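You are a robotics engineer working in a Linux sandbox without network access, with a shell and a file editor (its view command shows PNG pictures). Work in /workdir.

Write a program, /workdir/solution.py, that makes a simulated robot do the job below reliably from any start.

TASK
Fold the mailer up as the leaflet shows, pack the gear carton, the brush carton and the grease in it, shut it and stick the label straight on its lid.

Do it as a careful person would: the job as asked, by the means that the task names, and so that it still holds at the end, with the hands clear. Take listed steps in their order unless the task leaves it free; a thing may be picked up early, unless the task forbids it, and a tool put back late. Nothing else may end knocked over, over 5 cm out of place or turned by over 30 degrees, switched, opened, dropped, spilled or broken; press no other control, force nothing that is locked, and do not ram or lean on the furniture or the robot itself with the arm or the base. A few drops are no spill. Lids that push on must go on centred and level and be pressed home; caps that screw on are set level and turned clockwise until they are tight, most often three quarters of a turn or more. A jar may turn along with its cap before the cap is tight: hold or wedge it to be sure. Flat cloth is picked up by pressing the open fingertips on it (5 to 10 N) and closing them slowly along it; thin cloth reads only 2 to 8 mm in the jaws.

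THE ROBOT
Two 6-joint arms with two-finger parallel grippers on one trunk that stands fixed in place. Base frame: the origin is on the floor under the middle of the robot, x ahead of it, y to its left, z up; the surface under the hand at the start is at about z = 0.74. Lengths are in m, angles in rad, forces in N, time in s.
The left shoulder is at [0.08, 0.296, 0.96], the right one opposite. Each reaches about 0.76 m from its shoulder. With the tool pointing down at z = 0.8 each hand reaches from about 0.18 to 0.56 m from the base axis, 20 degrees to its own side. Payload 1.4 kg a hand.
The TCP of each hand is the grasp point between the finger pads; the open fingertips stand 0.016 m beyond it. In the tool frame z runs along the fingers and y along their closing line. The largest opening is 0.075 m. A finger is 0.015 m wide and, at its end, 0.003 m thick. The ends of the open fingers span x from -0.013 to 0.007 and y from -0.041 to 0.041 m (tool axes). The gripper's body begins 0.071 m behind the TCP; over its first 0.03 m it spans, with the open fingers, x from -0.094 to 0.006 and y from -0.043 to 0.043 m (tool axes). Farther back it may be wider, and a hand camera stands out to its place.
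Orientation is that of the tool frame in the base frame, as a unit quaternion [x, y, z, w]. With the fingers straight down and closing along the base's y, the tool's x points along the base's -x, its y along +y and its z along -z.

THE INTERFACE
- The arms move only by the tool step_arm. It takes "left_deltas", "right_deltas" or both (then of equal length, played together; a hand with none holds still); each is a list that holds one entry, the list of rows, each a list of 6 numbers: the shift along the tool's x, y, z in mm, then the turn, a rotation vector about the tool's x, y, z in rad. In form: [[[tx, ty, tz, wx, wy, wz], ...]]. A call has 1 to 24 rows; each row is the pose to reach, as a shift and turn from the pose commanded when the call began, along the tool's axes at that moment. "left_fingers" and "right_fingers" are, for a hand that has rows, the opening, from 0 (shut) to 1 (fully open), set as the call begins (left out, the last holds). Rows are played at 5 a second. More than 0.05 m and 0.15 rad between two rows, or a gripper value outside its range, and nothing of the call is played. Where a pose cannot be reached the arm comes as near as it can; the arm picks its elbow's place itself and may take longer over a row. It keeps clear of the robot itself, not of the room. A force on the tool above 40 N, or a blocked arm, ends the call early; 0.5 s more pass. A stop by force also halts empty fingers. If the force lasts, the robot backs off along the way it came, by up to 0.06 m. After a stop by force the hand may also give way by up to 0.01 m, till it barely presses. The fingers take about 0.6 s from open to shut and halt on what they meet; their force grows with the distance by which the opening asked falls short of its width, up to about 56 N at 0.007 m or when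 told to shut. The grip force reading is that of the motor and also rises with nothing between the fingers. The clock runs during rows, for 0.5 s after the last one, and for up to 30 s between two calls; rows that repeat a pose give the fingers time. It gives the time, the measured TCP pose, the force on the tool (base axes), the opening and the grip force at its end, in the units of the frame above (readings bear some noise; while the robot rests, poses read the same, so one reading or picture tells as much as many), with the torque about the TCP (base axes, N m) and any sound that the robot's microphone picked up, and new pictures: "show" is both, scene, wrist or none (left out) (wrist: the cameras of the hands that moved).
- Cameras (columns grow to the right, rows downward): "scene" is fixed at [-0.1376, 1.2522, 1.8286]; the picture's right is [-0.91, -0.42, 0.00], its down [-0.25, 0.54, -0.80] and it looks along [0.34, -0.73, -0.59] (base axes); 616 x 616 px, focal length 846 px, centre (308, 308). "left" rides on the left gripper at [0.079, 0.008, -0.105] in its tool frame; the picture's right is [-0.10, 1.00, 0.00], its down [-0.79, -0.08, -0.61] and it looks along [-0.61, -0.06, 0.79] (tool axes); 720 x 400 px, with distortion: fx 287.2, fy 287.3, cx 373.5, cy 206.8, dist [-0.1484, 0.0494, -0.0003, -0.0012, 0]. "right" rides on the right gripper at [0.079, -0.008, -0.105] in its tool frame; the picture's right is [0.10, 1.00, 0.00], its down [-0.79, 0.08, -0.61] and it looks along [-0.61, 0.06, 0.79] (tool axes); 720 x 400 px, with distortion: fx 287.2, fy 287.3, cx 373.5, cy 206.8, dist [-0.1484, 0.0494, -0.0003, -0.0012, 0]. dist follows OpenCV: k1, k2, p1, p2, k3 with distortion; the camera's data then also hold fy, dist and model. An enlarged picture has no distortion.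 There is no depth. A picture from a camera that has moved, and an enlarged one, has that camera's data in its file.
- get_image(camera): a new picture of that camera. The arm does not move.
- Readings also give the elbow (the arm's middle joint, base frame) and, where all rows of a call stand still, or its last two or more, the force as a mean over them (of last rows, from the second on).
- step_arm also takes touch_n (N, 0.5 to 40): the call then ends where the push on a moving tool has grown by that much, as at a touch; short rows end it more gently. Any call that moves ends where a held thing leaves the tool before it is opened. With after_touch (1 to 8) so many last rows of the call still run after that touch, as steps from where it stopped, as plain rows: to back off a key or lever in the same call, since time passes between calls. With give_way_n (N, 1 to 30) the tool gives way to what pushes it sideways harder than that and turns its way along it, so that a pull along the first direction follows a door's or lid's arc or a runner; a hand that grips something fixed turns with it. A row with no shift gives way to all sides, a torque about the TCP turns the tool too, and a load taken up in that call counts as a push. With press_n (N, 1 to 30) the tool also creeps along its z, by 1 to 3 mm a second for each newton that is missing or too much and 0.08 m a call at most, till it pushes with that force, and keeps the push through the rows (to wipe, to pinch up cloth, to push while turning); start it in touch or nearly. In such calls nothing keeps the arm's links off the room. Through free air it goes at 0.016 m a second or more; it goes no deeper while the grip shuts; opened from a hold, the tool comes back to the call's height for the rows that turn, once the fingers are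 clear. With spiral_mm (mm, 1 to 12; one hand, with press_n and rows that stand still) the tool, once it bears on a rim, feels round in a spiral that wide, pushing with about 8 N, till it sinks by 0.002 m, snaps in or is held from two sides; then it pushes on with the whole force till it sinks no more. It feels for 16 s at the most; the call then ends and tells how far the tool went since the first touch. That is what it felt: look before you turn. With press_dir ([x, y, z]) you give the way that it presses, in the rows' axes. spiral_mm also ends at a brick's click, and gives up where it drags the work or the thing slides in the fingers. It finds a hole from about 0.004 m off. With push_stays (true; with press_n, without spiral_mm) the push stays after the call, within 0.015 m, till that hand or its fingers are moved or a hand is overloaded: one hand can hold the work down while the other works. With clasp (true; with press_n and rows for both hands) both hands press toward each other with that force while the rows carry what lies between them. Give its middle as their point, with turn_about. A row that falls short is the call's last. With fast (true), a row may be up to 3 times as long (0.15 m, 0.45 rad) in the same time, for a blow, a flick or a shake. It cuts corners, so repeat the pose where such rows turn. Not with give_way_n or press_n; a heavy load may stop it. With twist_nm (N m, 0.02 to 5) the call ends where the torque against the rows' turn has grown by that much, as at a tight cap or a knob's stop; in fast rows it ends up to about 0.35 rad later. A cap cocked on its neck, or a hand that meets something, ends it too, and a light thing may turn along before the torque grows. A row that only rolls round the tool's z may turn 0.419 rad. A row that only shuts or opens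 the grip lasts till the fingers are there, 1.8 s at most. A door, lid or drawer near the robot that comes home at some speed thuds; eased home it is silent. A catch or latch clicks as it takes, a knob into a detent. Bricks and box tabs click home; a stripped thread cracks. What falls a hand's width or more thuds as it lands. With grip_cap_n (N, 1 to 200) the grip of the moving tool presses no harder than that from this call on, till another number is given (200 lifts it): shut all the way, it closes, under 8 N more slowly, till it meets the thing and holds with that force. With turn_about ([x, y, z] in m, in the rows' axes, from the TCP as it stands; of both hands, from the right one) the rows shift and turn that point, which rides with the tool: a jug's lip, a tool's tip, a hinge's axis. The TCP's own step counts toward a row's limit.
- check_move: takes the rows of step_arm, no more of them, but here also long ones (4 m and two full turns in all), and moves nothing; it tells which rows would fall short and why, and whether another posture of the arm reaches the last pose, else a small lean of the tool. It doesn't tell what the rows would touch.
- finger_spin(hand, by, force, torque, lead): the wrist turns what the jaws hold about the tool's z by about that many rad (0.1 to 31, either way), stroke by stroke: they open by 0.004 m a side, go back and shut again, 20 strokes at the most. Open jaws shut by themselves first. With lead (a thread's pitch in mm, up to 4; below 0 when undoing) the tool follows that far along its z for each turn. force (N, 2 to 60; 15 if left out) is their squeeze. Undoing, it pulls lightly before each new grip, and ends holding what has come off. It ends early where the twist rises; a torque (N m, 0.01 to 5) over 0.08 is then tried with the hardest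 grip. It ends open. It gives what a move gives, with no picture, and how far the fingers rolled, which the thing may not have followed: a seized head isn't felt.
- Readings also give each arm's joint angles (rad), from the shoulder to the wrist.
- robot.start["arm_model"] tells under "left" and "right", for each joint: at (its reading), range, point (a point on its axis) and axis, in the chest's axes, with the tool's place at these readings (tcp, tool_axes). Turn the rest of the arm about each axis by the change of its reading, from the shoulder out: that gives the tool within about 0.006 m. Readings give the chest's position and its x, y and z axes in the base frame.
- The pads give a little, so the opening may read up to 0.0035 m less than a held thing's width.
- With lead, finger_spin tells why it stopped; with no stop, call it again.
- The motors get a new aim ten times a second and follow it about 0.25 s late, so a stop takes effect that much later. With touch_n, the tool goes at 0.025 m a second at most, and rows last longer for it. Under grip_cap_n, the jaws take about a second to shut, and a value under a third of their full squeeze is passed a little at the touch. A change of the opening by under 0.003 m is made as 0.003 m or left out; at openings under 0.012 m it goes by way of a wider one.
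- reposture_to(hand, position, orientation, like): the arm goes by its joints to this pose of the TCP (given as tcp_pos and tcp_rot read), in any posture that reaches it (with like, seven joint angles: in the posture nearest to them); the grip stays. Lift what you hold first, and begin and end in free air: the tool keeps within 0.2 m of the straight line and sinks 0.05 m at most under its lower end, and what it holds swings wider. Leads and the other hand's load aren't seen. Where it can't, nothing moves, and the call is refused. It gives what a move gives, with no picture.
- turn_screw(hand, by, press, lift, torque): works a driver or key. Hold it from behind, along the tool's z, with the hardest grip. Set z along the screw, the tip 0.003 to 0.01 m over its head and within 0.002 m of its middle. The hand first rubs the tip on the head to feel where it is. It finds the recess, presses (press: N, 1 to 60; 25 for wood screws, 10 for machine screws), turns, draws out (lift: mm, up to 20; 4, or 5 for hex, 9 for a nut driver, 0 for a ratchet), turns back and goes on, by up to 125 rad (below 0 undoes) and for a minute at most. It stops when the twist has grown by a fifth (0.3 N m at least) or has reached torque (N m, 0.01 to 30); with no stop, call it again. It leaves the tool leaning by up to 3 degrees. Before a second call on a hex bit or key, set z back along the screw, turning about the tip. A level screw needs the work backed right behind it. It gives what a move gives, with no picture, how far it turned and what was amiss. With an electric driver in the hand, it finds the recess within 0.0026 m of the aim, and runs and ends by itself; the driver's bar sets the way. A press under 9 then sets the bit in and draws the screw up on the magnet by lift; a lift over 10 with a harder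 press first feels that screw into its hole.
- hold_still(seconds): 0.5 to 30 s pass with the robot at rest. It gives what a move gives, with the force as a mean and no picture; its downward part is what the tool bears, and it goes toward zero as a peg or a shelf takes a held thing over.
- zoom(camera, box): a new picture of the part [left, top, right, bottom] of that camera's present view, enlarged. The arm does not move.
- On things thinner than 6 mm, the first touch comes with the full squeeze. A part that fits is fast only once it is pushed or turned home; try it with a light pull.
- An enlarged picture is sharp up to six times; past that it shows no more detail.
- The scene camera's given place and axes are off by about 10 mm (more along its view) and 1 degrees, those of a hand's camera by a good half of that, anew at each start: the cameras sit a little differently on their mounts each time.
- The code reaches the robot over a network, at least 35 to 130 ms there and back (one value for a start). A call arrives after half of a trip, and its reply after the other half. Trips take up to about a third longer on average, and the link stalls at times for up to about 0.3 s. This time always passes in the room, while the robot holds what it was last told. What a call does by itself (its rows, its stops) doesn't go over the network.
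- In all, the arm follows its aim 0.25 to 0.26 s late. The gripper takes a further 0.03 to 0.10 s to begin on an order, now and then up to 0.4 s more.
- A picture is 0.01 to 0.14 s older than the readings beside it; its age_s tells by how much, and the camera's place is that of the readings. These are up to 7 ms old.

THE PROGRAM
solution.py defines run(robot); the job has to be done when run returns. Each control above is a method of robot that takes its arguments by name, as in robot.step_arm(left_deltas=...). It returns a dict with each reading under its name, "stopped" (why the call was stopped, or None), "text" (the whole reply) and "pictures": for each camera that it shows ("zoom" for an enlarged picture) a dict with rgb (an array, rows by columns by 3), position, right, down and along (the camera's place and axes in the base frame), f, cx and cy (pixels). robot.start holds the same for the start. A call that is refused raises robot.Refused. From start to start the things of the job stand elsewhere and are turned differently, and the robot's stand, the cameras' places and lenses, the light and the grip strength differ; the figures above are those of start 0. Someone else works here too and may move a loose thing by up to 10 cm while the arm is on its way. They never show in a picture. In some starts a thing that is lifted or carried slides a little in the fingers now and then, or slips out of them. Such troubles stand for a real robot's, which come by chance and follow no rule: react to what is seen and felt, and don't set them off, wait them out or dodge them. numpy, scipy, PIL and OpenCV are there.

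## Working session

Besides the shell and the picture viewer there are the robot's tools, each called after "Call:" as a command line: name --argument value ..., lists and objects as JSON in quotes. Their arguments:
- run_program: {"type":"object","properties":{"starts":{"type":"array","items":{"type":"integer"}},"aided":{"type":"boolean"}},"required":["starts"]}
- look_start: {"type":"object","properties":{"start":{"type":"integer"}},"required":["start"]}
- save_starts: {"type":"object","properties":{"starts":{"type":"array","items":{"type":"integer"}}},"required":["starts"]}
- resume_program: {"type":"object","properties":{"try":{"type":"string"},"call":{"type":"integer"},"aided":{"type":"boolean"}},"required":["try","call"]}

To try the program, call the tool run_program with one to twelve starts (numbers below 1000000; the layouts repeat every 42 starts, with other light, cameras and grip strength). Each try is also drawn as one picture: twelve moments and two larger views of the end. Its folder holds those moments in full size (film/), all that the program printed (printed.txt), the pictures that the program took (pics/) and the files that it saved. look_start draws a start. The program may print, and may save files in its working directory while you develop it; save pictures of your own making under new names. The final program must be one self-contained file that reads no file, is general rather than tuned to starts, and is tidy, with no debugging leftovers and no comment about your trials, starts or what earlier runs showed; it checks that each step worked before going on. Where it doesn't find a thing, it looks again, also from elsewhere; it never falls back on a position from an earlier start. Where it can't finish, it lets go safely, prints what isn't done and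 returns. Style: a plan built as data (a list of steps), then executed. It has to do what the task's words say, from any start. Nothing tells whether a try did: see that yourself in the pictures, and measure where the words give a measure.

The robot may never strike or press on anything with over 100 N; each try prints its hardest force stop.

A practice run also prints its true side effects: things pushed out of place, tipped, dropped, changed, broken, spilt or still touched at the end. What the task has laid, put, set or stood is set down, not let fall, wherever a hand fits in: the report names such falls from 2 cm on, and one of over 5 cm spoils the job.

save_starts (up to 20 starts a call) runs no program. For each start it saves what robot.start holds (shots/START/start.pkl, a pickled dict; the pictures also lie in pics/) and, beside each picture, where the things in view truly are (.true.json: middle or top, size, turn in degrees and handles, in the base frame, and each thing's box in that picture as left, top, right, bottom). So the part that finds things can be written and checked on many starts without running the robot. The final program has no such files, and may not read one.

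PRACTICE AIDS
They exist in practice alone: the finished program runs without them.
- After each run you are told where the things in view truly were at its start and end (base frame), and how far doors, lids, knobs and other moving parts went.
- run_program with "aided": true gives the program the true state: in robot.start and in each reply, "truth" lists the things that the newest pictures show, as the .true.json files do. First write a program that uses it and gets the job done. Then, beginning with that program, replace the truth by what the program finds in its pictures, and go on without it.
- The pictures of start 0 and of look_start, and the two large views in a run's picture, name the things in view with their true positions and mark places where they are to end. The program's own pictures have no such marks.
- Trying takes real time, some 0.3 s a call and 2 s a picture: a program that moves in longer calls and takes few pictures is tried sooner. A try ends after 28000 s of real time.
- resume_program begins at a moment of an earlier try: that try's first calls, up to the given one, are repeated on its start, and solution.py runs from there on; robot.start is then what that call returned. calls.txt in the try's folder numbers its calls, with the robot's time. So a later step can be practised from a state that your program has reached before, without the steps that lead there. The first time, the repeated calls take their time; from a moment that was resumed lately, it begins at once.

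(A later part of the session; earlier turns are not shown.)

```bash
cd /workdir; cat runs/061_start0/log.txt | cut -c1-260; ls -la --time-style=full-iso runs/061_start0 runs/060_start0 | head -40
```

```text
## tuck the flap in | call 842 t 1694 pics 0 cpu 2 real 0
  take L-1 Backstop 842
   measure [844, 845] [355 20 7] moved[0.4 0.1 -0.6] 
     . 846 R [-1 92 29] m[1 1 1] F[-0 -0 0] w42.2 back=91 tuck=38 lid=41 rbe=90 lbe=90 ri=98 rt=81 rw=87 ro=90 li=98 box[-0.1 -0.0 0.2]
     . 847 R [-0 88 29] m[0 -4 1] F[0 -0 1] w42.2  box[0.2 -1.2 -0.4]
  do curl_tuck_moves  L-1 Backstop try 0 847
     . 849 L [14 -85 137] m[0 2 2] F[-0 -0 1] w0.0 front=90 box[0.2 -1.1 -0.4]
     . 850 L [11 -75 101] m[3 7 3] F[1 3 -2] w0.0 tuck=68 lid=44 lw=88 box[0.1 -2.1 -0.3]
     . 850 R [-1 87 31] m[1 -2 -1] F[0 -2 1] w42.0  box[0.1 -2.1 -0.3]
     . 851 L [12 -45 76] m[2 1 3] F[-0 2 0] w0.0 tuck=114 lid=42 lt=81 rfe=90 box[0.1 -2.1 -0.3]
     . 851 R [-1 85 32] m[1 -1 -2] F[-0 -3 -1] w42.0  box[0.1 -2.1 -0.3]
     . 853 L [13 -89 165] m[1 0 1] F[0 0 0] w0.0 tuck=62 lid=40 box[0.1 -2.2 -0.4]
     . 853 R [-1 87 31] m[1 -3 -1] F[0 -0 0] w42.2  box[0.1 -2.2 -0.4]
   measure [855, 856, 857] [353 20 7] moved[0.1 -2.2 -0.4] tuck=62
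  do tuck_in_moves  L-1 Backstop try 0 857
     . 859 L [0 -31 151] m[2 2 3] F[-0 -0 0] w31.9  box[0.0 0.0 -0.0]
     . 860 L [0 -33 120] m[2 1 4] F[-1 1 0] w32.1 tuck=79 lid=52 box[0.3 0.0 -0.4]
     . 860 R [-2 88 32] m[1 -1 -2] F[-0 -2 -1] w42.2  box[0.3 0.0 -0.4]
     . 861 L [5 -34 105] m[-3 6 2] F[-1 5 -1] w32.3 tuck=82 lid=65 box[0.3 0.0 -0.4]
     . 861 R [-2 87 32] m[1 0 -2] F[-0 -4 -0] w41.8  box[0.3 0.0 -0.4]
     . 862 L [4 -37 97] m[-2 6 2] F[-1 4 -1] w32.3 lid=69 lfe=90 box[0.3 0.0 -0.4]
     . 862 R [-2 87 32] m[1 -0 -2] F[-0 -3 -1] w42.0  box[0.3 0.0 -0.4]
     . 863 L [5 -38 90] m[-2 5 1] F[-1 4 -1] w32.3 lid=73 box[0.3 0.0 -0.4]
     . 863 R [-1 86 32] m[1 0 -2] F[-0 -3 -0] w42.0  box[0.3 0.0 -0.4]
     . 864 L [5 -41 78] m[-3 3 -0] F[-1 3 -1] w32.1 tuck=76 lid=80 box[0.3 0.0 -0.4]
     . 864 R [-2 87 32] m[1 -0 -2] F[-0 -3 -0] w42.0  box[0.3 0.0 -0.4]
     . 865 L [2 -51 124] m[0 -1 -1] F[0 -0 -0] w31.9 tuck=62 lid=52 box[0.3 0.0 -0.4]
     . 865 R [-1 88 32] m[0 -2 -2] F[0 -0 -0] w42.2  box[0.3 0.0 -0.4]
   measure [867, 868, 869] [353 20 7] moved[0.3 0.1 -0.2] lid=46 tuck=62
  do tuck_in_moves  L-1 Backstop try 1 869
     . 871 L [1 -37 140] m[1 0 3] F[-0 -0 1] w31.9 lid=46 box[0.1 -0.0 -0.2]
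     . 872 L [-1 -35 115] m[3 0 4] F[-1 1 1] w32.1 tuck=74 lid=58 box[0.1 -0.0 -0.2]
     . 872 R [-2 87 32] m[1 -0 -2] F[-0 -2 -1] w42.0  box[0.1 -0.0 -0.2]
     . 873 L [-1 -11 113] m[3 -17 -6] F[-1 -0 1] w31.9 lid=60 tuck=62 box[-0.0 -6.1 -1.7]
     . 873 R [-1 78 32] m[0 8 -2] F[-1 -3 -1] w42.0  box[-0.0 -6.1 -1.7]
     . 874 L [-0 -12 108] m[2 -19 -9] F[-1 -1 -0] w31.9 lid=64 box[-0.1 -7.1 -1.7]
     . 874 R [-1 78 32] m[-0 9 -2] F[-1 -2 -2] w42.0  box[-0.1 -7.1 -1.7]
     . 875 L [0 -16 98] m[2 -19 -8] F[-1 -1 0] w31.9 lid=70 box[-0.1 -7.1 -1.7]
     . 875 R [-1 78 32] m[-0 9 -2] F[-1 -2 -2] w42.0  box[-0.1 -7.1 -1.7]
     . 876 L [0 -21 85] m[2 -17 -7] F[-1 -1 -1] w31.9 lid=80 lo=90 box[0.1 -7.5 -2.1]
     . 876 R [-1 77 32] m[0 9 -2] F[-1 -1 -2] w42.2  box[0.1 -7.5 -2.1]
     . 877 L [2 -53 121] m[-0 -0 1] F[-2 -1 2] w31.9 lid=53 box[0.2 -7.1 -2.2]
     . 877 R [-1 85 31] m[0 1 -1] F[-0 0 -0] w42.2  box[0.2 -7.1 -2.2]
   measure [879, 880, 881] [346 18 5] moved[0.4 -7.2 -1.8] lid=51 tuck=62
  do tuck_in_moves  L-1 Backstop try 2 881
     . 883 L [0 -43 132] m[2 2 2] F[1 0 -0] w31.9 lid=51 box[-0.2 0.1 -0.4]
     . 884 L [-2 -37 112] m[4 0 3] F[0 2 -1] w32.1 tuck=74 lid=59 box[-0.2 0.1 -0.4]
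     . 884 R [-5 87 29] m[0 7 1] F[-0 -1 -0] w42.2  box[-0.2 0.1 -0.4]
     . 885 L [1 -12 114] m[1 -16 -7] F[-1 0 0] w31.9 lid=62 tuck=62 box[-0.2 -0.2 -0.5]
     . 885 R [-5 85 30] m[1 9 1] F[-0 -3 -0] w42.0  box[-0.2 -0.2 -0.5]
     . 886 L [0 -14 106] m[2 -18 -8] F[-1 -1 0] w31.9 lid=66 box[-0.1 -2.6 -1.0]
     . 886 R [-4 82 30] m[-0 11 0] F[-0 -2 -1] w42.2  box[-0.1 -2.6 -1.0]
     . 887 L [0 -17 100] m[2 -18 -9] F[0 0 -1] w31.9 lid=70 box[0.2 -3.0 -0.9]
     . 887 R [-4 82 30] m[-1 12 0] F[-0 -2 -1] w42.2  box[0.2 -3.0 -0.9]
     . 888 L [-0 -22 85] m[2 -16 -8] F[1 -0 -2] w31.9 lid=80 box[0.2 -3.2 -1.2]
     . 888 R [-4 82 30] m[-1 12 0] F[-0 -1 -1] w42.2  box[0.2 -3.2 -1.2]
     . 889 L [2 -53 121] m[0 -0 2] F[-1 -1 2] w31.9 lid=54 box[0.2 -2.6 -1.0]
     . 889 R [-5 92 31] m[0 2 -1] F[-0 0 -0] w42.2  box[0.2 -2.6 -1.0]
   measure [891, 892, 893] [343 18 4] moved[0.5 -3.0 -1.5] lid=52 tuck=62
!!!! Setback at 'tuck the flap in': the card doesn't stay as it should
## end call 893 t 1783 pics 14 cpu 5 real 120
runs/060_start0:
total 7088
drwxr-xr-x  4 agent agent    4096 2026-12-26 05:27:03.550536339 +0000 .
drwxr-xr-x 79 agent agent    4096 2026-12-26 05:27:40.866534664 +0000 ..
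-rw-r--r--  1 agent agent 5829583 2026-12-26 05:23:09.522546849 +0000 cache_53f0e4f0.pkl
-rw-r--r--  1 agent agent    3362 1970-01-01 00:00:00.000000000 +0000 calls.txt
drwxr-xr-x  2 agent agent    4096 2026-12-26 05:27:03.522536341 +0000 film
-rw-r--r--  1 agent agent 1256133 1970-01-01 00:00:00.000000000 +0000 film.png
-rw-r--r--  1 agent agent     964 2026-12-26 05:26:48.094537034 +0000 log.txt
drwxr-xr-x  2 agent agent    4096 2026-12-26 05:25:58.862465397 +0000 pics
-rw-r--r--  1 agent agent       0 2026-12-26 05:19:51.150927268 +0000 printed.txt
-rw-r--r--  1 agent agent  141943 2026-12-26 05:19:50.828916402 +0000 solution.py

runs/061_start0:
total 7204
drwxr-xr-x  4 agent agent    4096 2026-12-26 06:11:29.238416626 +0000 .
drwxr-xr-x 79 agent agent    4096 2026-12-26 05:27:40.866534664 +0000 ..
-rw-r--r--  1 agent agent   18975 1970-01-01 00:00:00.000000000 +0000 calls.txt
-rw-r--r--  1 agent agent 5869741 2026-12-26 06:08:34.066424493 +0000 ck_842.pkl
drwxr-xr-x  2 agent agent    4096 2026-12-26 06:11:29.230416627 +0000 film
-rw-r--r--  1 agent agent 1243474 1970-01-01 00:00:00.000000000 +0000 film.png
-rw-r--r--  1 agent agent    4500 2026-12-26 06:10:34.291260766 +0000 log.txt
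drwxr-xr-x  2 agent agent    4096 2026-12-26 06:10:34.267845569 +0000 pics
-rw-r--r--  1 agent agent      66 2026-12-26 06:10:34.291165635 +0000 printed.txt
-rw-r--r--  1 agent agent   63356 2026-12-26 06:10:34.286419094 +0000 records.pkl
-rw-r--r--  1 agent agent  141943 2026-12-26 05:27:40.874013838 +0000 solution.py
```

```bash
cd /workdir; cat src/e_body.py src/h_rehearse.py src/j_pilot.py
```

```text
# ---------------------------------------------------------------- the arms' bulk, for many postures at once
# Link axes are those of the level posture: x along the link, y to the left, z up. Balls are (x, y, z, radius) in mm.

LEVEL = np.array([0, 0, np.pi / 2, 0, np.pi / 2, 0])
LEVEL_TOOL = np.array([[0.0, 0, 1], [0, 1, 0], [-1, 0, 0]])
FOREARM = np.array([(0, y, 0, 42) for y in (-12, 12)] + [(x, 0, 60, 42) for x in (30, 80, 130)]
                   + [(175, 0, 60, 40), (210, 0, 60, 36)] + [(245, y, 60, 35) for y in (-12, 12)]) * MM
WRIST = np.array([(35, 0, 40, 28), (74, 0, 50, 31), (74, 0, 75, 31), (74, 0, 0, 33)]) * MM
PALM = np.array([(-44, 0, z, 32) for z in (-130, -157)]
                + [(x, y, -100, 17) for x in (-82, -56, -30, -4) for y in (-31, 0, 31)]
                + [(82, 0, -122, 22), (20, 0, -133, 10), (45, 0, -133, 10)]) * MM
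FINGER = np.array([(0, 0, -4, 4), (-10, 0, -14, 5), (3, 0, -14, 5), (-26, 2, -30, 7), (-12, 2, -30, 7), (2, 2, -30, 7),
                   (-42, 5, -48, 10), (-20, 5, -48, 10), (0, 5, -48, 10),
                   (-82, 10, -72, 14), (-56, 10, -70, 14), (-30, 10, -70, 14), (-4, 10, -70, 14)]) * MM
UPPER_ARM = np.array([(0, 0, z, 40) for z in np.linspace(-40, 220, 6)]) * MM
ARM_BALLS = len(FOREARM) + len(WRIST)


def turns(axis, angles):
    """Rotation matrices about one of the three axes."""
    out = np.zeros(np.shape(angles) + (3, 3))
    i, j = (axis + 1) % 3, (axis + 2) % 3
    out[..., axis, axis] = 1
    out[..., i, i] = out[..., j, j] = np.cos(angles)
    out[..., j, i] = np.sin(angles)
    out[..., i, j] = -out[..., j, i]
    return out


def flat_poses(places):
    """Box frames on the bench from rows of x, y and heading."""
    places = np.asarray(places, float)
    out = np.zeros(places.shape[:-1] + (4, 4))
    out[..., :3, :3], out[..., :2, 3], out[..., 2:, 3] = turns(2, places[..., 2]), places[..., :2], (BENCH + CARD / 2, 1)
    return out


def hand_balls(width):
    finger = FINGER + [0, width / 2, 0, 0]
    return np.vstack([PALM, finger, finger * [1, -1, 1, 1]])


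def placed(balls, origin, axes):
    """Balls of a link in the base frame, for many poses of the link."""
    out = np.empty((len(origin), len(balls), 4), np.float32)
    out[..., :3], out[..., 3] = balls[:, :3] @ axes.swapaxes(1, 2) + origin[:, None], balls[:, 3]
    return out


class Linkage:
    """An arm's kinematics in closed form. Places in the arm's upright plane are complex: out + i up."""

    def __init__(self, chain):
        tool, points, axes = chain.forward(LEVEL)
        self.signs = np.round([axes[0, 2], 1, 1, 1, axes[4, 2], axes[5, 0]])
        self.foot, self.low, self.high = points[0, :2], chain.low, chain.high
        plane = points[:, 0] - self.foot[0] + 1j * points[:, 2]
        self.shoulder, self.upper, self.fore = plane[1], plane[2] - plane[1], plane[3] - plane[2]
        self.neck = plane[4].real - plane[3].real
        self.wrist = apply(inverse(tool @ TIP), [points[4, 0], points[5, 1], points[5, 2]])

    def joints(self, tips):
        """Joint angles for fingertip poses; nan where they are too far."""
        wrist = tips[:, :3, :3] @ self.wrist + tips[:, :3, 3]
        out = wrist[:, :2] - self.foot
        swing = np.arctan2(out[:, 1], out[:, 0])
        rest = turns(2, -swing) @ tips[:, :3, :3] @ LEVEL_TOOL.T
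        dip = wrap(np.arctan2(-rest[:, 2, 0], rest[:, 0, 0]) - 1) + 1
        goal = np.hypot(*out.T) + 1j * wrist[:, 2] - self.neck * np.exp(-1j * dip) - self.shoulder
        cosine = (abs(goal) ** 2 - abs(self.upper) ** 2 - abs(self.fore) ** 2) / (2 * abs(self.upper * self.fore))
        elbow = np.arccos(np.where(abs(cosine) < 0.96, cosine, np.nan)) + np.angle(self.fore / self.upper)
        lift = np.angle(self.upper + self.fore * np.exp(-1j * elbow)) - np.angle(goal)
        return LEVEL + self.signs * np.c_[swing, lift, elbow, dip - lift - elbow, np.arcsin(rest[:, 1, 0].clip(-1, 1)),
                                          np.arctan2(-rest[:, 1, 2], rest[:, 1, 1])]

    def links(self, q):
        """Origins and axes of the upper arm, forearm, wrist and fingertips."""
        swing, lift, elbow, bend, tilt, roll = ((q - LEVEL) * self.signs).T
        plane = turns(2, swing)
        dips = np.cumsum([lift, elbow, bend], 0)
        steps = [self.shoulder + 0 * lift] + [link * np.exp(-1j * dip) for link, dip in zip((self.upper, self.fore, self.neck), dips)]
        origins = [plane[:, :, 0] * at.real[:, None] + np.c_[np.tile(self.foot, (len(q), 1)), at.imag]
                   for at in np.cumsum(steps, 0)]
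        axes = [plane @ turns(1, dip) for dip in dips]
        axes.append(axes[2] @ turns(2, tilt) @ turns(0, roll) @ LEVEL_TOOL)
        origins[3] = origins[3] - axes[3] @ self.wrist
        return list(zip(origins, axes))

    def tips(self, q):
        out = np.tile(np.eye(4), (len(q), 1, 1))
        out[:, :3, 3], out[:, :3, :3] = self.links(q)[3]
        return out

    def balls(self, q, hand, whole=False):
        """The arm with this hand as balls in the base frame: forearm and wrist first."""
        upper, fore, wrist, tip = self.links(q)
        parts = [placed(FOREARM, *fore), placed(WRIST, *wrist), placed(hand, *tip)]
        return np.concatenate(parts + ([placed(UPPER_ARM, *upper)] if whole else []), 1)

    def leeway(self, q):
        return np.nan_to_num(np.minimum(q - self.low, self.high - q).min(-1), nan=-1.0)


class Block:
    """A box-shaped obstacle."""

    def __init__(self, frame, low, high):
        self.frame, self.half = frame @ pose((np.array(low) + high) / 2), (np.array(high) - low) / 2

    @property
    def top(self):
        return self.frame[2, 3] + np.abs(self.frame[2, :3]) @ self.half

    def distances(self, points):
        """Signed distances of points, given as three rows."""
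        back = inverse(self.frame).astype(np.float32)
        out = np.abs(back[:3, :3] @ points + back[:3, 3:]) - self.half.astype(np.float32)[:, None]
        inside = np.minimum(out.max(0), 0)
        np.maximum(out, 0, out=out)
        return np.sqrt(np.einsum("ij,ij->j", out, out)) + inside


def least_gaps(blocks, balls):
    """For each set of balls, the least gap to these blocks."""
    points = np.ascontiguousarray(balls[..., :3].reshape(-1, 3).T, np.float32)
    least = np.ones(points.shape[1], np.float32)
    for block in blocks:
        np.minimum(least, block.distances(points), out=least)
    return (least.reshape(balls.shape[:2]) - balls[..., 3]).min(1)


def ball_gaps(a, b):
    """For each pair of sets of balls, the least gap between them."""
    squares = (a[..., :3] ** 2).sum(-1)[:, :, None] + (b[..., :3] ** 2).sum(-1)[:, None] - 2 * a[..., :3] @ b[..., :3].swapaxes(1, 2)
    return (np.sqrt(np.abs(squares)) - a[:, :, None, 3] - b[:, None, :, 3]).min((1, 2))


def balls_hide(balls, eyes, points):
    """For each eye with its set of balls, which points lie behind a ball."""
    rays, centres = points - eyes[:, None], balls[..., :3] - eyes[:, None]
    lengths = (rays ** 2).sum(-1)[..., None]
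    along = rays @ centres.swapaxes(1, 2)
    share = (along / lengths).clip(0, 1)
    return ((centres ** 2).sum(-1)[:, None] - 2 * share * along + share ** 2 * lengths < balls[:, None, :, 3] ** 2).any(-1)


TRUNK = [Block(np.eye(4), (-0.1, -0.43, 0.795), (0.17, 0.43, 0.853)),
         Block(np.eye(4), (-0.09, -0.05, 0.85), (0.03, 0.05, 1.8)),
         Block(np.eye(4), (0.0, 0.245, 0.85), (0.125, 0.355, 1.02)),
         Block(np.eye(4), (0.0, -0.355, 0.85), (0.125, -0.245, 1.02))]


# ---------------------------------------------------------------- rehearsing moves
# A margin is the least clearance (m) that moves keep from everything, joints' ends included; below 0 they can't be made.

AMPLE = 0.022
FLOOR_CORNERS = np.array([(x, y, 0) for x in (-80, 80) for y in (-52, 52)]) * MM


def _card_points(spacing=6.0):
    points = {}
    for name, (*_, outline) in PANELS.items():
        low, high = np.min(outline, 0), np.max(outline, 0)
        grid = np.mgrid[low[0] + 3:high[0]:spacing, low[1] + 3:high[1]:spacing].reshape(2, -1).T
        flat = np.vstack([grid[_inside(outline, grid)], outline, _edge_samples(outline, 4.0)[0]])
        points[name] = np.c_[flat, np.zeros(len(flat))] * MM
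    return points


CARD_POINTS = _card_points()


def card_blocks(angles, box=np.eye(4)):
    return [Block(box @ frame, CARD_POINTS[name].min(0) - UP * CARD / 2, CARD_POINTS[name].max(0) + UP * CARD / 2)
            for name, frame in panel_frames(angles).items()]


def penalty(margin):
    return np.where(margin > 0, (1 - np.minimum(margin, AMPLE) / AMPLE) ** 2, np.inf)


class Thing:
    """Something on the bench, with its frame in the middle of its underside."""

    def __init__(self, frame, size):
        self.frame, self.size = frame, np.array(size)

    @property
    def block(self):
        return Block(self.frame, self.size * [-0.5, -0.5, 0], self.size * [0.5, 0.5, 1])

    @property
    def outline(self):
        corners = np.array([(-1, -1), (1, -1), (1, 1), (-1, 1)]) * self.size[:2] / 2
        points = np.vstack([corners, _edge_samples(corners, 0.015)[0]])
        return apply(self.frame, np.c_[points, np.zeros(len(points))])


class Room:
    """The arms and what stands round them."""

    def __init__(self, arms):
        self.arms = arms
        self.edge, self.leaflet, self.feeder, self.label, self.items = 0.0, None, None, None, {}
        self.box, self.angles = None, {name: 0.0 for name in CREASES}

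    @property
    def blocks(self):
        blocks = TRUNK + ([self.feeder.block] if self.feeder else [])
        if self.leaflet:
            depth, length, height = self.leaflet.size
            foot = self.leaflet.frame @ pose([-depth / 2, 0, 0], turn([0, 20 * DEG, 0]))
            blocks = blocks + [Block(foot, (0, -length / 2, 0), (depth, length / 2, height))]
        return blocks

    @property
    def loose_blocks(self):
        card = card_blocks(self.angles, self.box) if self.box is not None else []
        return [block for block in card if block.top > BENCH + 0.008] + [item.block for item in self.items.values()]

    def gaps(self, balls):
        """How clear of the room an arm stands; the fingers may come down to the bench."""
        above = (balls[:, :ARM_BALLS + len(PALM), 2] - balls[:, :ARM_BALLS + len(PALM), 3]).min(1) - BENCH + 0.008
        return np.minimum(least_gaps(self.blocks, balls[:, 2:]), above)

    def postures(self, name, tips):
        """Joints for fingertip poses, with their margin to the joints' ends."""
        arm = self.arms[name]
        q = arm.linkage.joints(tips)
        return q, 0.15 * (arm.linkage.leeway(q - arm.errors[:6]) - 0.07)


class Rehearsal:
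    """Moves laid out as snapshots, to be tried with the box at many places at once."""
    CELL, HALF = 0.003, 130

    def __init__(self, moves, angles=None, support=FLOOR_CORNERS):
        self.shots, self.support, self.fields, self.start = [], [support], {}, angles
        tips, widths, lean = {}, {}, np.eye(4)
        for move in moves:
            count = max(len(path) for path in move.paths.values())
            widths, before, leant = {**widths, **move.fingers}, angles, lean
            angles, lean = angles and {**angles, **move.card}, lean if move.lean is None else move.lean
            for k in range(count):
                share = (k + 1) / count
                tips = {**tips, **{name: path[min(k, len(path) - 1)][0] for name, path in move.paths.items()}}
                if self.differs(tips, 0.008 if k == count - 1 else 0.025):
                    shape = angles and {name: before[name] + share * (angles[name] - before[name]) for name in angles}
                    self.shots.append((tips, widths, shape, blend(leant, lean, share)))
            self.support += [tip[:3, 3] for path in move.paths.values() for tip, push in path if tip[2, 3] < 0.01 and push[2] < -4]
        self.support, self.end = np.vstack(self.support), angles

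    def differs(self, tips, least):
        last = self.shots[-1][0] if self.shots else {}
        return any(name not in last or np.abs(tip - last[name]).max(0) @ [0.04, 0.04, 0.04, 1] > least for name, tip in tips.items())

    def margins(self, room, boxes):
        """The margins with the box frame at each of these poses, loose things aside."""
        margin = ((boxes[:, 0, :3] @ self.support.T).min(1) + boxes[:, 0, 3] - room.edge + 0.012) if self.end else np.ones(len(boxes))
        shots = [self.shots[k] for k in sorted(range(len(self.shots)), key=lambda k: k % 4)]
        tests = [partial(self.reach_margins, room, shot[0]) for shot in shots]
        tests += [partial(self.footprint_margins, thing) for thing in (room.feeder, room.leaflet) if thing and self.end]
        for test in tests + [partial(self.bulk_margins, room, *shot) for shot in shots]:
            alive = np.flatnonzero(margin > 0)
            if len(alive):
                margin[alive] = np.minimum(margin[alive], test(boxes[alive]))
        return margin

    @staticmethod
    def reach_margins(room, tips, boxes):
        return np.min([room.postures(name, boxes @ tip)[1] for name, tip in tips.items()], 0)

    @staticmethod
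    def bulk_margins(room, tips, widths, shape, lean, boxes):
        blocks = [block for block in card_blocks(shape, lean) if block.top > 0.03] if shape else []
        gaps, arms = [], []
        for name, tip in tips.items():
            linkage = room.arms[name].linkage
            balls = linkage.balls(linkage.joints(boxes @ tip), hand_balls(widths.get(name, 0.0)))
            wrist = balls[:, 4:ARM_BALLS].copy()
            wrist[..., :3] = (wrist[..., :3] - boxes[:, None, :3, 3]) @ boxes[:, :3, :3]
            gaps += [room.gaps(balls), least_gaps(blocks, wrist)]
            arms.append(balls[:, 3:])
        if len(arms) == 2:
            gaps += [ball_gaps(a[:, :ARM_BALLS - 3], b) for a, b in (arms, arms[::-1])]
        return np.min(gaps, 0)

    def footprint_margins(self, thing, boxes):
        """Margins between a thing on the bench and all that the card and the hands sweep at its height."""
        height = min(thing.size[2], 0.08) + 0.008
        key = round(height, 2)
        if key not in self.fields:
            free = np.ones((2 * self.HALF,) * 2, np.uint8)
            for tips, widths, shape, lean in self.shots:
                for name, frame in (panel_frames(shape) if shape else {}).items():
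                    points = apply(lean @ frame, CARD_POINTS[name])
                    free[self.cells(*points[points[:, 2] < height, :2].T)] = 0
                for name, tip in tips.items():
                    balls = placed(hand_balls(widths.get(name, 0.0)), tip[None, :3, 3], tip[None, :3, :3])[0]
                    balls = balls[balls[:, 2] - balls[:, 3] < height]
                    for row, column, radius in zip(*self.cells(*balls[:, :2].T), balls[:, 3] / self.CELL + 1.5):
                        cv2.circle(free, (int(column), int(row)), int(radius), 0, -1)
            free = cv2.morphologyEx(free, cv2.MORPH_OPEN, np.ones((3, 3), np.uint8))
            self.fields[key] = (cv2.distanceTransform(free, cv2.DIST_L2, 5) - 1.5) * self.CELL
        places = (thing.outline @ [1, 1j, 0] - (boxes[:, :2, 3] @ [1, 1j])[:, None]) * (boxes[:, 0, :2] @ [1, 1j])[:, None]
        return self.fields[key][self.cells(places.real, places.imag)].min(1)

    def cells(self, x, y):
        return tuple(np.clip(v / self.CELL + self.HALF + 0.5, 0, 2 * self.HALF - 1).astype(int) for v in (y, x))


# ---------------------------------------------------------------- through free air

ROOMY = 0.035
JOINT_WEIGHTS = np.array([1.0, 1.0, 0.8, 0.6, 0.6, 0.5])
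NO_LOAD = np.zeros((0, 4))
ITEM_LOAD = np.array([(x, y, -5, 14) for x in (-12, 12) for y in (-16, 16)]) * MM
LABEL_LOAD = np.array([(x, 0, z, 14) for x in (-16, 16) for z in (10, 35, 58)]) * MM


def in_wrist_view(cameras, points):
    """For each pose of a hand's camera, which points it sees past its own fingers."""
    local = (points - cameras[:, None, :3, 3]) @ cameras[:, :3, :3]
    x, y = np.moveaxis(local[..., :2] / np.maximum(local[..., 2:], 1e-3), -1, 0)
    return (np.abs(x) < 1.25) & (y > -0.68) & (y < 0.55) & (np.abs(x) > 0.6 * y + 0.03)


class Pilot:
    """Takes the hands from place to place, clear of the room and of each other."""

    def __init__(self, rig, room, scene_eye):
        self.rig, self.room, self.scene_eye = rig, room, scene_eye
        self.loads, self.ceiling = {name: NO_LOAD for name in HANDS}, BENCH
        self.random = np.random.default_rng(0)

    def bulk(self, name, q=None, width=0.0):
        arm = self.rig.arms[name]
        q, width = (arm.posture[None], arm.width) if q is None else (q, width)
        return arm.linkage.balls(q, np.vstack([hand_balls(width), self.loads[name]]), whole=True)

    def gaps(self, name, q, width=0.0):
        """The least gap to anything in each of these postures."""
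        balls = self.bulk(name, q, width)
        lower, upper = balls[:, :-len(UPPER_ARM)], balls[:, -len(UPPER_ARM):]
        return np.min([least_gaps(self.room.blocks + self.room.loose_blocks, lower[:, 2:]),
                       (lower[..., 2] - lower[..., 3]).min(1) - self.ceiling,
                       ball_gaps(lower[:, 3:], self.bulk(other_hand(name))), ball_gaps(lower[:, ARM_BALLS:], upper)], 0)

    @staticmethod
    def along(corners, count):
        """Postures at even steps along each of these broken lines."""
        shares = np.linspace(0, corners.shape[1] - 1, count)
        k = np.minimum(shares.astype(int), corners.shape[1] - 2)
        return corners[:, k] + (shares - k)[:, None] * (corners[:, k + 1] - corners[:, k])

    def way(self, name, first, last, width):
        """Corners of a clear and short way between two postures."""
        arm = self.rig.arms[name]
        ends = self.gaps(name, np.array([first, last]), width)
        low = np.min([arm.linkage.low + arm.errors[:6] + [0.15, 0.15, 0.65, 0.15, 0.35, 0.15], first, last], 0)
        high = np.max([arm.linkage.high + arm.errors[:6] - [0.15, 0.15, 0.15, 0.15, 0.35, 0.15], first, last], 0)

        def rate(ways):
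            q = self.along(ways, 37)
            gaps = self.gaps(name, q.reshape(-1, 6), width).reshape(len(ways), -1)
            steps = np.linalg.norm(np.diff(q, axis=1) * JOINT_WEIGHTS, axis=2)
            gone = np.c_[np.zeros(len(ways)), steps.cumsum(1)]
            wanted = np.minimum(ROOMY, np.minimum(ends[0] + 0.12 * gone, ends[1] + 0.12 * (gone[:, -1:] - gone)))
            short = np.maximum(wanted - gaps, 0)[:, 1:] / 0.008
            safe = (gaps > np.minimum(0.003, ends.min() - 0.003)).all(1)
            return gone[:, -1] + (short ** 2 * steps).sum(1) + 5 * ~safe, short.max(1), safe

        ways = np.linspace(first, last, 4)[None]
        for attempt in range(16):
            costs, short, safe = rate(ways)
            k = costs.argmin()
            if safe[k] and (short[k] < (0.6 if attempt < 2 else 1.2) or attempt > 4):
                return ways[k]
            ways = np.repeat(ways[k][None], 48, 0)
            spread = self.random.choice([0.05, 0.12, 0.25, 0.5], (47, 1, 1)) / JOINT_WEIGHTS
            ways[1:, 1:3] += spread * (self.random.normal(size=(47, 1, 6)) + self.random.normal(size=(47, 2, 6))) / 2
            if attempt == 0:
                for row, rise in enumerate((40, 80, 130, 180), 1):
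                    ways[row, 1:3] = arm.linkage.joints(raised(arm.linkage.tips(np.array([first, last])), rise))
            ways = np.where(np.isnan(ways), ways[0], ways).clip(low, high)
        raise Failed(f"the {name} hand finds no free way")

    def path(self, name, goal, width):
        """Fingertip poses, a row apart, that lead to the goal."""
        arm = self.rig.arms[name]
        last = arm.linkage.joints(goal[None])[0]
        if not np.isfinite(last).all():
            raise Failed(f"the {name} hand can't reach {np.round(goal[:3, 3], 3)}")
        first = arm.linkage.joints(arm.aim[None])[0]
        first = first if np.abs(first - arm.posture).max() < 0.3 else arm.posture
        if np.abs(last - first).max() < 0.12:
            return [goal]
        q = self.along(self.way(name, first, last, width)[None], 151)[0]
        tips = arm.linkage.tips(q)
        steps = np.array([twist(inverse(a) @ b) for a, b in zip(tips, tips[1:])])
        rows = np.max([np.linalg.norm(steps[:, :3], axis=1) / 0.034, np.linalg.norm(steps[:, 3:], axis=1) / 0.098,
                       np.abs(np.diff(q, axis=0)).max(1) / 0.14], 0).cumsum()
        marks = np.linspace(0, rows[-1], int(np.ceil(rows[-1])) + 1)[1:-1]
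        return [tips[k] for k in np.searchsorted(rows, marks) + 1] + [goal]

    def fly(self, name, goal, width=None, rest=1):
        arm = self.rig.arms[name]
        carrying = len(self.loads[name]) > 0
        fingers = {} if carrying or width is None else {name: width}
        self.rig.move({name: self.path(name, goal, max(arm.width, width or 0.0))}, 0.04, fingers, rest, carrying)

    def hiding(self, name, q, points):
        """The share of these points that the arm hides from the scene camera in each posture."""
        return balls_hide(self.bulk(name, q), np.tile(self.scene_eye, (len(q), 1)), points).mean(1)

    def effort(self, name, q):
        return np.linalg.norm((q - self.rig.arms[name].posture) * JOINT_WEIGHTS, axis=1)

    def distance_to_box(self, name):
        return np.linalg.norm((self.rig.arms[name].tip - self.room.box)[:3, 3])

    def usable(self, name, tips, gap, most):
        """Some of these poses that the hand can take with this gap to everything, and their postures."""
        q, margin = self.room.postures(name, tips)
        keep = np.flatnonzero(margin > 0.012)[:4 * most]
        keep = keep[self.gaps(name, q[keep]) > gap][:most] if len(keep) else keep
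        return tips[keep], q[keep]

    def outlooks(self, name, target, nearest, farthest, most=150):
        """Poses from which the hand's camera looks at a place from all round."""
        count = 3000
        azimuth, roll = self.random.uniform(-np.pi, np.pi, (2, count))
        slant = np.arccos(self.random.uniform(0.55, 1, count))
        axes = turns(2, azimuth) @ turns(1, np.pi - slant) @ turns(2, roll)
        cameras = np.tile(np.eye(4), (count, 1, 1))
        cameras[:, :3, 3] = target - axes[:, :, 2] * self.random.uniform(nearest, farthest, (count, 1))
        cameras[:, :3, :3] = axes @ turns(0, -self.random.uniform(0.2, 0.4, count))
        arm = self.rig.arms[name]
        return self.usable(name, np.concatenate([arm.aim[None], cameras @ inverse(arm.camera)]), 0.028, most)

    def vantage(self, name, points, nearest, farthest):
        """The pose from which the hand's camera sees these points best, while the scene camera sees them too."""
        tips, q = self.outlooks(name, points.mean(0), nearest, farthest)
        if not len(tips):
            raise Failed(f"the {name} hand finds no place to look from")
        cameras = tips @ self.rig.arms[name].camera
        eyes = cameras[:, :3, 3]
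        seen = in_wrist_view(cameras, points) & ~balls_hide(self.bulk(other_hand(name)), eyes, points)
        if self.room.box is not None:
            frames = {panel: self.room.box @ frame for panel, frame in panel_frames(self.room.angles).items()}
            seen &= ~np.array([card_hides(frames, eye, points, 2 * MM) for eye in eyes])
        worth = seen.mean(1) - 0.35 * self.hiding(name, q, points) - 0.07 * self.effort(name, q) \
            - 0.6 * np.linalg.norm(eyes - points.mean(0), axis=1)
        return tips[worth.argmax()]

    def berth(self, name):
        """A pose out at the arm's own side that leaves the scene camera its view of the bench."""
        side = self.rig.arms[name].side
        tips = np.array([pose([0.06 + reach * np.cos(swing * DEG), side * (0.3 + reach * np.sin(swing * DEG)), height],
                              tool_axes(side * swing, lean, side * swing))
                         for swing in (55, 70, 85) for reach in (0.22, 0.3, 0.38) for height in (0.9, 0.96) for lean in (0, 25)])
        tips, q = self.usable(name, tips, 0.03, len(tips))
        bench = np.array([(x, y, BENCH + 0.04) for x in np.linspace(0.26, 0.6, 8) for y in np.linspace(-0.35, 0.4, 16)])
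        return tips[(self.hiding(name, q, bench) + 0.02 * np.abs(q[:, 0] - LEVEL[0])).argmin()]
```

```bash
cd /workdir; for s in 4 5 6 8 9 12 25; do echo == $s; grep -E "force |tilt" runs/060_start$s/log.txt | head -30; done; grep -v "^     \." runs/060_start2/log.txt | tail -22| cut -c1-200
```

```text
== 4
L-1 Bridge 0.09188828857693856 tilt ok False
force 16 at [-1.8 -1.6 -0.1] -> [-1.5 0.5 -0.4] w 34.4 gf 14 34.4
force 10 at [-0.3 -1.1 -0.5] -> [-0.9 0.9 -0.4] w 34.4 gf 14 34.4
force 35 at [-0.8 -1.1 0.1] -> [-1.8 0.7 -0.1] w 34.0 gf 31 34.0
force 24 at [-0.1 0.3 0.3] -> [0.1 0.1 -0.3] w 34.0 gf 20 34.0
== 5
L-1 Bridge 0.09188828857693856 tilt ok False
force 35 at [-1.2 -0.6 -0.0] -> [-1.1 -0.3 -0.3] w 34.0 gf 34 34.0
force 10 at [-0.1 -0.9 -0.2] -> [0.2 -0.5 -0.1] w 34.3 gf 14 34.3
force 16 at [-0.5 0.2 0.1] -> [-0.4 0.1 -0.3] w 34.5 gf 11 34.3
force 24 at [1.1 -0.7 -0.2] -> [1.0 -0.5 -0.2] w 34.2 gf 22 34.2
== 6
L-1 Bridge 0.09188828857693856 tilt ok False
force 24 at [0.6 -0.0 1.0] -> [0.7 -0.4 0.8] w 34.2 gf 22 34.2
force 16 at [-0.3 -0.9 1.1] -> [0.1 -0.6 1.2] w 34.4 gf 12 34.4
force 35 at [-0.8 -0.6 1.1] -> [-0.9 0.3 0.9] w 34.0 gf 33 34.0
force 10 at [-0.3 -0.7 1.0] -> [-0.6 -0.5 1.0] w 34.4 gf 14 34.4
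== 8
L-1 Bridge 0.09188828857693856 tilt ok True
force 35 at [-0.1 0.1 -1.2] -> [-0.1 -0.6 -1.6] w 34.0 gf 31 34.0 34.0 34.0 34.0 34.0 0.0 0.0 0.0
force 24 at [-1.3 0.2 -1.3] -> [-1.3 -0.7 -1.5] w 34.3 gf 20 34.0 34.0 34.0 34.0 LOST
force 10 at [0.9 -2.5 -1.1] -> [0.7 -0.9 -1.2] w 34.5 gf 10 34.5 LOST
force 16 at [0.1 0.7 -0.5] -> [0.0 -1.0 -1.0] w 34.3 gf 15 34.3 34.3 LOST
== 9
L+1 Bridge 0.09188828857693856 tilt ok False
force 35 at [0.3 -0.6 -0.5] -> [0.1 0.7 -0.6] w 34.2 gf 30 34.2
force 16 at [0.4 -1.5 0.0] -> [0.4 -0.6 -0.3] w 34.3 gf 13 34.3
force 10 at [-0.2 -1.0 -0.4] -> [0.4 0.5 -0.4] w 34.5 gf 13 34.3
force 24 at [0.8 -1.2 -0.2] -> [0.5 -0.5 -0.6] w 34.3 gf 20 34.2
== 12
L-1 Bridge 0.09188828857693856 tilt ok False
force 24 at [-0.9 -1.1 0.7] -> [-0.8 0.6 0.7] w 34.2 gf 24 34.2
force 10 at [-1.3 -0.8 1.1] -> [-0.4 0.5 0.4] w 34.4 gf 12 34.4
force 16 at [0.1 -1.0 1.1] -> [-0.3 0.2 0.7] w 34.4 gf 14 34.3
force 35 at [0.1 -0.6 0.7] -> [0.4 -0.4 0.8] w 34.0 gf 33 34.0
== 25
L-1 Bridge 0.09188828857693856 tilt ok False
force 24 at [-0.2 -1.6 0.4] -> [0.4 -0.3 0.5] w 34.3 gf 21 34.3
force 10 at [-0.6 -1.0 0.1] -> [-0.8 0.1 0.1] w 34.3 gf 13 34.3
force 16 at [-0.1 -1.0 0.1] -> [-0.2 -1.2 0.1] w 34.6 gf 10 34.3
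force 35 at [-0.8 -0.6 -0.1] -> [-0.6 -0.8 -0.0] w 34.0 gf 31 34.0
   notice gear carton 65 [276 177 -121] 
   notice brush carton 65 [431 212 172] 
   notice grease 65 [375 137 163] 
   notice label 65 [274 -464 -11] 
gauge [-1.4 -0.2 0.1]
edge 0.194 leaflet [725 -7 87] [0.15 0.44 0.3 ] pinch Pinch(cast=Cast(worker='right', side=-1), slope=50, skew=-15)
L-1 Bridge 0.09188828857693856 tilt ok True
profile -5.2:1.7 -3.5:1.7 -2.5:1.6 -0.8:1.6 -1.1:1.7 -0.3:1.7 1.2:-0.3 0.8:-0.3
   !! 89 stopped in row 5 (right hand): the held thing left the tool; the commanded pose is now the
force 10 at [0.7 0.2 0.3] -> [0.6 0.6 -0.2] w 34.6 gf 12 LOST
profile -5.4:1.8 -5.1:1.8 -3.8:1.6 -2.2:1.8 -1.3:1.7 -1.3:1.7 -0.4:1.6 0.1:1.7
force 35 at [-4.1 1.0 1.7] -> [-4.2 1.4 1.8] w 0.0 gf 6
profile -6.5:1.7 -4.3:1.6 -3.5:1.8 -2.0:2.0 -0.5:1.8 -0.4:0.0 -0.6:0.1 0.4:-0.4
   !! 137 stopped in row 6 (right hand): the held thing left the tool; the commanded pose is now the
force 24 at [-0.3 0.7 -0.2] -> [-0.4 0.3 -0.3] w 34.2 gf 24 LOST
profile -5.0:1.8 -4.7:1.6 -3.9:1.5 -2.1:1.9 -0.5:1.3 0.1:-0.3 -0.3:-0.6 -0.4:-0.2
   !! 163 stopped in row 6 (right hand): the held thing left the tool; the commanded pose is now the
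force 16 at [-0.6 0.3 -0.4] -> [-0.7 1.2 -0.6] w 34.6 gf 14 LOST
## end call 165 t 312 pics 32 cpu 11 real 463
```

```bash
cd /workdir; grep -n "def tuck_in_moves" -A16 old/bak2/g_moves.py old/bak2/src/g_moves.py runs/059_start0/solution.py 2>/dev/null | cut -c1-220 | head -50; grep -n "tuck_in_moves" -A14 runs/059_start0/log.txt | cut -c1-200 | head -50
```

```text
old/bak2/g_moves.py:229:def tuck_in_moves(angles):
old/bak2/g_moves.py-230-    """A finger on the tuck flap's face leads it in behind the front wall."""
old/bak2/g_moves.py-231-    lid, now = angles["lid"], angles["tuck"]
old/bak2/g_moves.py-232-    first = on_tuck(angles, lid - 5, now)[0]
old/bak2/g_moves.py-233-    curl = [on_tuck(angles, *stage) for stage in np.linspace((lid, now, 0.5), (54, 115, 3.6), 7)]
old/bak2/g_moves.py-234-    enter = [on_tuck(angles, *stage) for stage in ((60, 115, 3.6), (66, 113, 3.6), (71, 108, 3.4))]
old/bak2/g_moves.py-235-    last = enter[-1][0]
old/bak2/g_moves.py-236-    return [Move({WORKER: [shifted(first, 0, -10, 20), first]}, 0.012, {WORKER: 0.0}),
old/bak2/g_moves.py-237-            Move(BACKSTOP.bracing(curl[:4]), 0.005), Move(BACKSTOP.bracing(curl[4:]), 0.005, card={"lid": 54, "tuck": 115}),
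old/bak2/g_moves.py-238-            Move(BACKSTOP.bracing(enter[:1]), 0.005), Move(BACKSTOP.bracing(enter[1:]), 0.005, card={"lid": 67, "tuck": 104}),
old/bak2/g_moves.py-239-            Move(BACKSTOP.bracing([last, shifted(last, 0, -18, 3)]), 0.005)]
old/bak2/g_moves.py-240-
old/bak2/g_moves.py-241-
old/bak2/g_moves.py-242-def press_lid_moves(angles):
old/bak2/g_moves.py-243-    contact = ("lid", (0, 208), (0, 208), {0: (60, 35, -10)})
old/bak2/g_moves.py-244-    path = arc({**angles, "tuck": 95}, "lid", contact, angles["lid"] - 6, 90, 2.0)
old/bak2/g_moves.py-245-    return [Move({WORKER: [shifted(path[0][0], 0, -45, 15), raised(path[0][0], 15)]}, 0.02, {WORKER: 0.0}),
--
runs/059_start0/solution.py:1321:def tuck_in_moves(angles):
runs/059_start0/solution.py-1322-    """A finger on the tuck flap's face leads it in behind the front wall."""
runs/059_start0/solution.py-1323-    lid, now = angles["lid"], angles["tuck"]
runs/059_start0/solution.py-1324-    first = on_tuck(angles, lid - 5, now)[0]
runs/059_start0/solution.py-1325-    curl = [on_tuck(angles, *stage) for stage in np.linspace((lid, now, 0.5), (54, 115, 3.6), 7)]
runs/059_start0/solution.py-1326-    enter = [on_tuck(angles, *stage) for stage in ((60, 115, 3.6), (66, 113, 3.6), (71, 108, 3.4))]
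runs/059_start0/solution.py-1327-    last = enter[-1][0]
runs/059_start0/solution.py-1328-    return [Move({WORKER: [shifted(first, 0, -10, 20), first]}, 0.012, {WORKER: 0.0}),
runs/059_start0/solution.py-1329-            Move(BACKSTOP.bracing(curl[:4]), 0.005), Move(BACKSTOP.bracing(curl[4:]), 0.005, card={"lid": 54, "tuck": 115}),
runs/059_start0/solution.py-1330-            Move(BACKSTOP.bracing(enter[:1]), 0.005), Move(BACKSTOP.bracing(enter[1:]), 0.005, card={"lid": 67, "tuck": 104}),
runs/059_start0/solution.py-1331-            Move(BACKSTOP.bracing([last, shifted(last, 0, -18, 3)]), 0.005)]
runs/059_start0/solution.py-1332-
runs/059_start0/solution.py-1333-
runs/059_start0/solution.py-1334-def press_lid_moves(angles):
runs/059_start0/solution.py-1335-    contact = ("lid", (0, 208), (0, 208), {0: (60, 35, -10)})
runs/059_start0/solution.py-1336-    path = arc({**angles, "tuck": 95}, "lid", contact, angles["lid"] - 6, 90, 2.0)
runs/059_start0/solution.py-1337-    return [Move({WORKER: [shifted(path[0][0], 0, -45, 15), raised(path[0][0], 15)]}, 0.02, {WORKER: 0.0}),
553:  do tuck_in_moves  L-1 Backstop try 0 857
554-     . 859 L [-1 -43 146] m[1 2 3] F[0 -0 0] w0.0  box[0.0 0.0 -0.0]
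555-     . 860 L [-4 -53 109] m[4 1 6] F[-0 1 0] w0.0 tuck=82 lid=53 box[-0.3 0.0 -0.3]
556-     . 860 R [-3 88 32] m[2 -2 -2] F[0 -2 -0] w42.2  box[-0.3 0.0 -0.3]
557-     . 861 L [-1 -45 91] m[1 1 2] F[0 3 -0] w0.0 tuck=109 lid=60 box[-0.3 0.0 -0.3]
558-     . 861 R [-3 87 32] m[1 -0 -2] F[-0 -3 -1] w41.8  box[-0.3 0.0 -0.3]
559-     . 862 L [3 -45 84] m[-3 -2 -2] F[-2 2 1] w0.0 tuck=113 box[-0.3 0.0 -0.3]
560-     . 862 R [-3 86 32] m[1 0 -2] F[-0 -3 -1] w42.0  box[-0.3 0.0 -0.3]
561-     . 863 L [5 -45 70] m[-5 -7 -7] F[-1 2 0] w0.0  box[-0.3 0.0 -0.3]
562-     . 863 R [-3 85 32] m[1 1 -2] F[0 -3 -0] w42.0  box[-0.3 0.0 -0.3]
563-     . 864 L [-2 -72 62] m[2 2 4] F[-1 -1 1] w0.0 tuck=66 lid=40 box[-0.2 0.7 -0.3]
564-     . 864 R [-2 88 32] m[0 -2 -2] F[-0 -0 -0] w42.2  box[-0.2 0.7 -0.3]
565-   measure [867, 868, 869] [353 20 7] moved[-0.3 0.0 -0.4] lid=42 tuck=66
566:  do tuck_in_moves  L-1 Backstop try 1 869
567-     . 871 L [-1 -43 142] m[1 0 2] F[-0 -0 1] w0.0  box[0.0 0.4 -0.3]
568-     . 872 L [-3 -52 109] m[3 0 3] F[1 1 -1] w0.0 tuck=83 lid=52 box[0.0 0.3 0.1]
569-     . 872 R [-3 88 32] m[1 -1 -2] F[-0 -2 -0] w42.0  box[0.0 0.3 0.1]
570-     . 873 L [-1 -43 93] m[1 -1 0] F[1 4 -1] w0.0 tuck=111 lid=58 box[0.0 0.3 0.1]
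571-     . 873 R [-3 87 32] m[1 -0 -2] F[-0 -3 -0] w42.0  box[0.0 0.3 0.1]
572-     . 874 L [2 -42 86] m[-2 -4 -4] F[-0 3 -0] w0.0 tuck=115 box[0.0 0.3 0.1]
573-     . 874 R [-3 87 32] m[1 -0 -2] F[-0 -4 -0] w42.0  box[0.0 0.3 0.1]
574-     . 875 L [5 -44 72] m[-5 -9 -9] F[0 2 -0] w0.0  box[0.4 0.3 -0.4]
575-     . 875 R [-3 86 32] m[1 0 -2] F[-0 -3 -0] w42.0  box[0.4 0.3 -0.4]
576-     . 876 L [-1 -72 63] m[1 2 3] F[-1 -0 1] w0.0 tuck=68 lid=40 box[-0.2 1.0 -0.4]
577-     . 876 R [-3 89 32] m[1 -2 -2] F[0 -0 -0] w42.2  box[-0.2 1.0 -0.4]
578-   measure [878, 879, 880] [354 20 6] moved[0.0 0.8 -0.5] lid=40 tuck=68
579:  do tuck_in_moves  L-1 Backstop try 2 880
580-     . 882 L [-0 -42 143] m[0 1 4] F[-2 -1 2] w0.0  box[0.0 0.0 -0.0]
581-     . 883 L [-2 -51 110] m[2 0 3] F[-1 0 0] w0.0 tuck=84 lid=52 box[-0.2 0.2 0.2]
582-     . 883 R [-5 87 32] m[2 -2 -2] F[0 -2 -0] w42.2  box[-0.2 0.2 0.2]
583-     . 884 L [-0 -42 95] m[0 -3 -2] F[0 4 -2] w0.0 tuck=115 lid=55 box[-0.2 0.2 0.2]
584-     . 884 R [-5 86 32] m[2 -1 -2] F[0 -4 -0] w42.0  box[-0.2 0.2 0.2]
585-     . 885 L [3 -41 88] m[-3 -5 -6] F[1 3 -1] w0.0 tuck=117 box[0.1 0.2 -0.3]
586-     . 885 R [-5 85 32] m[2 0 -2] F[-0 -3 -1] w42.0  box[0.1 0.2 -0.3]
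587-     . 886 L [4 -44 71] m[-4 -9 -9] F[0 2 -1] w0.0  box[0.1 -0.1 -0.4]
588-     . 886 R [-4 86 32] m[2 -0 -2] F[-0 -3 -0] w42.0  box[0.1 -0.1 -0.4]
589-     . 887 L [-1 -72 64] m[1 1 2] F[0 -0 0] w0.0 tuck=69 lid=40 box[0.1 0.2 -0.3]
590-     . 887 R [-4 88 33] m[1 -2 -3] F[-0 -0 -1] w42.2  box[0.1 0.2 -0.3]
591-   measure [889, 890, 891] [354 20 6] moved[0.1 0.2 -0.5] lid=40 tuck=69
592-!!!! Setback at 'tuck the flap in': the card doesn't stay as it should
593-  let go 891
--
599:  do tuck_in_moves  L-1 Backstop try 0 907
600-     . 909 L [-2 -42 143] m[2 2 2] F[0 0 0] w0.0  box[0.2 -0.1 -0.5]
601-     . 910 L [-2 -51 110] m[2 1 3] F[-0 1 0] w0.0 tuck=87 lid=50 box[0.3 -0.4 -0.4]
602-     . 910 R [-1 88 31] m[1 -3 -1] F[-0 -2 -0] w42.0  box[0.3 -0.4 -0.4]
603-     . 911 L [-0 -41 95] m[0 -4 -2] F[0 3 -1] w0.0 tuck=116 lid=54 box[0.3 -0.7 -0.4]
604-     . 911 R [-1 86 31] m[1 -1 -1] F[0 -4 -0] w42.0  box[0.3 -0.7 -0.4]
605-     . 912 L [2 -41 87] m[-3 -6 -5] F[0 3 -1] w0.0 tuck=118 box[0.3 -0.7 -0.4]
606-     . 912 R [-1 86 32] m[1 -2 -2] F[0 -4 0] w42.0  box[0.3 -0.7 -0.4]
```

```bash
cd /workdir; for d in runs/04[0-9]* runs/05[0-8]*; do if grep -qE "lid=(8[89]|9[0-9])" $d/log.txt $d/printed.txt 2>/dev/null; then echo $d; fi; done; ls runs/055_start25 runs/055_start25/film | head -30
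```

```text
runs/056_start25
runs/057_start25
runs/058_start25
runs/055_start25:
calls.txt
ck_bent.pkl
ck_entered.pkl
ck_shut.pkl
film
film.png
log.txt
pics
printed.txt
solution.py

runs/055_start25/film:
00_414s.png
01_436s.png
02_461s.png
03_516s.png
04_543s.png
05_575s.png
06_587s.png
07_595s.png
08_605s.png
09_615s.png
10_629s.png
11_629s.png
```

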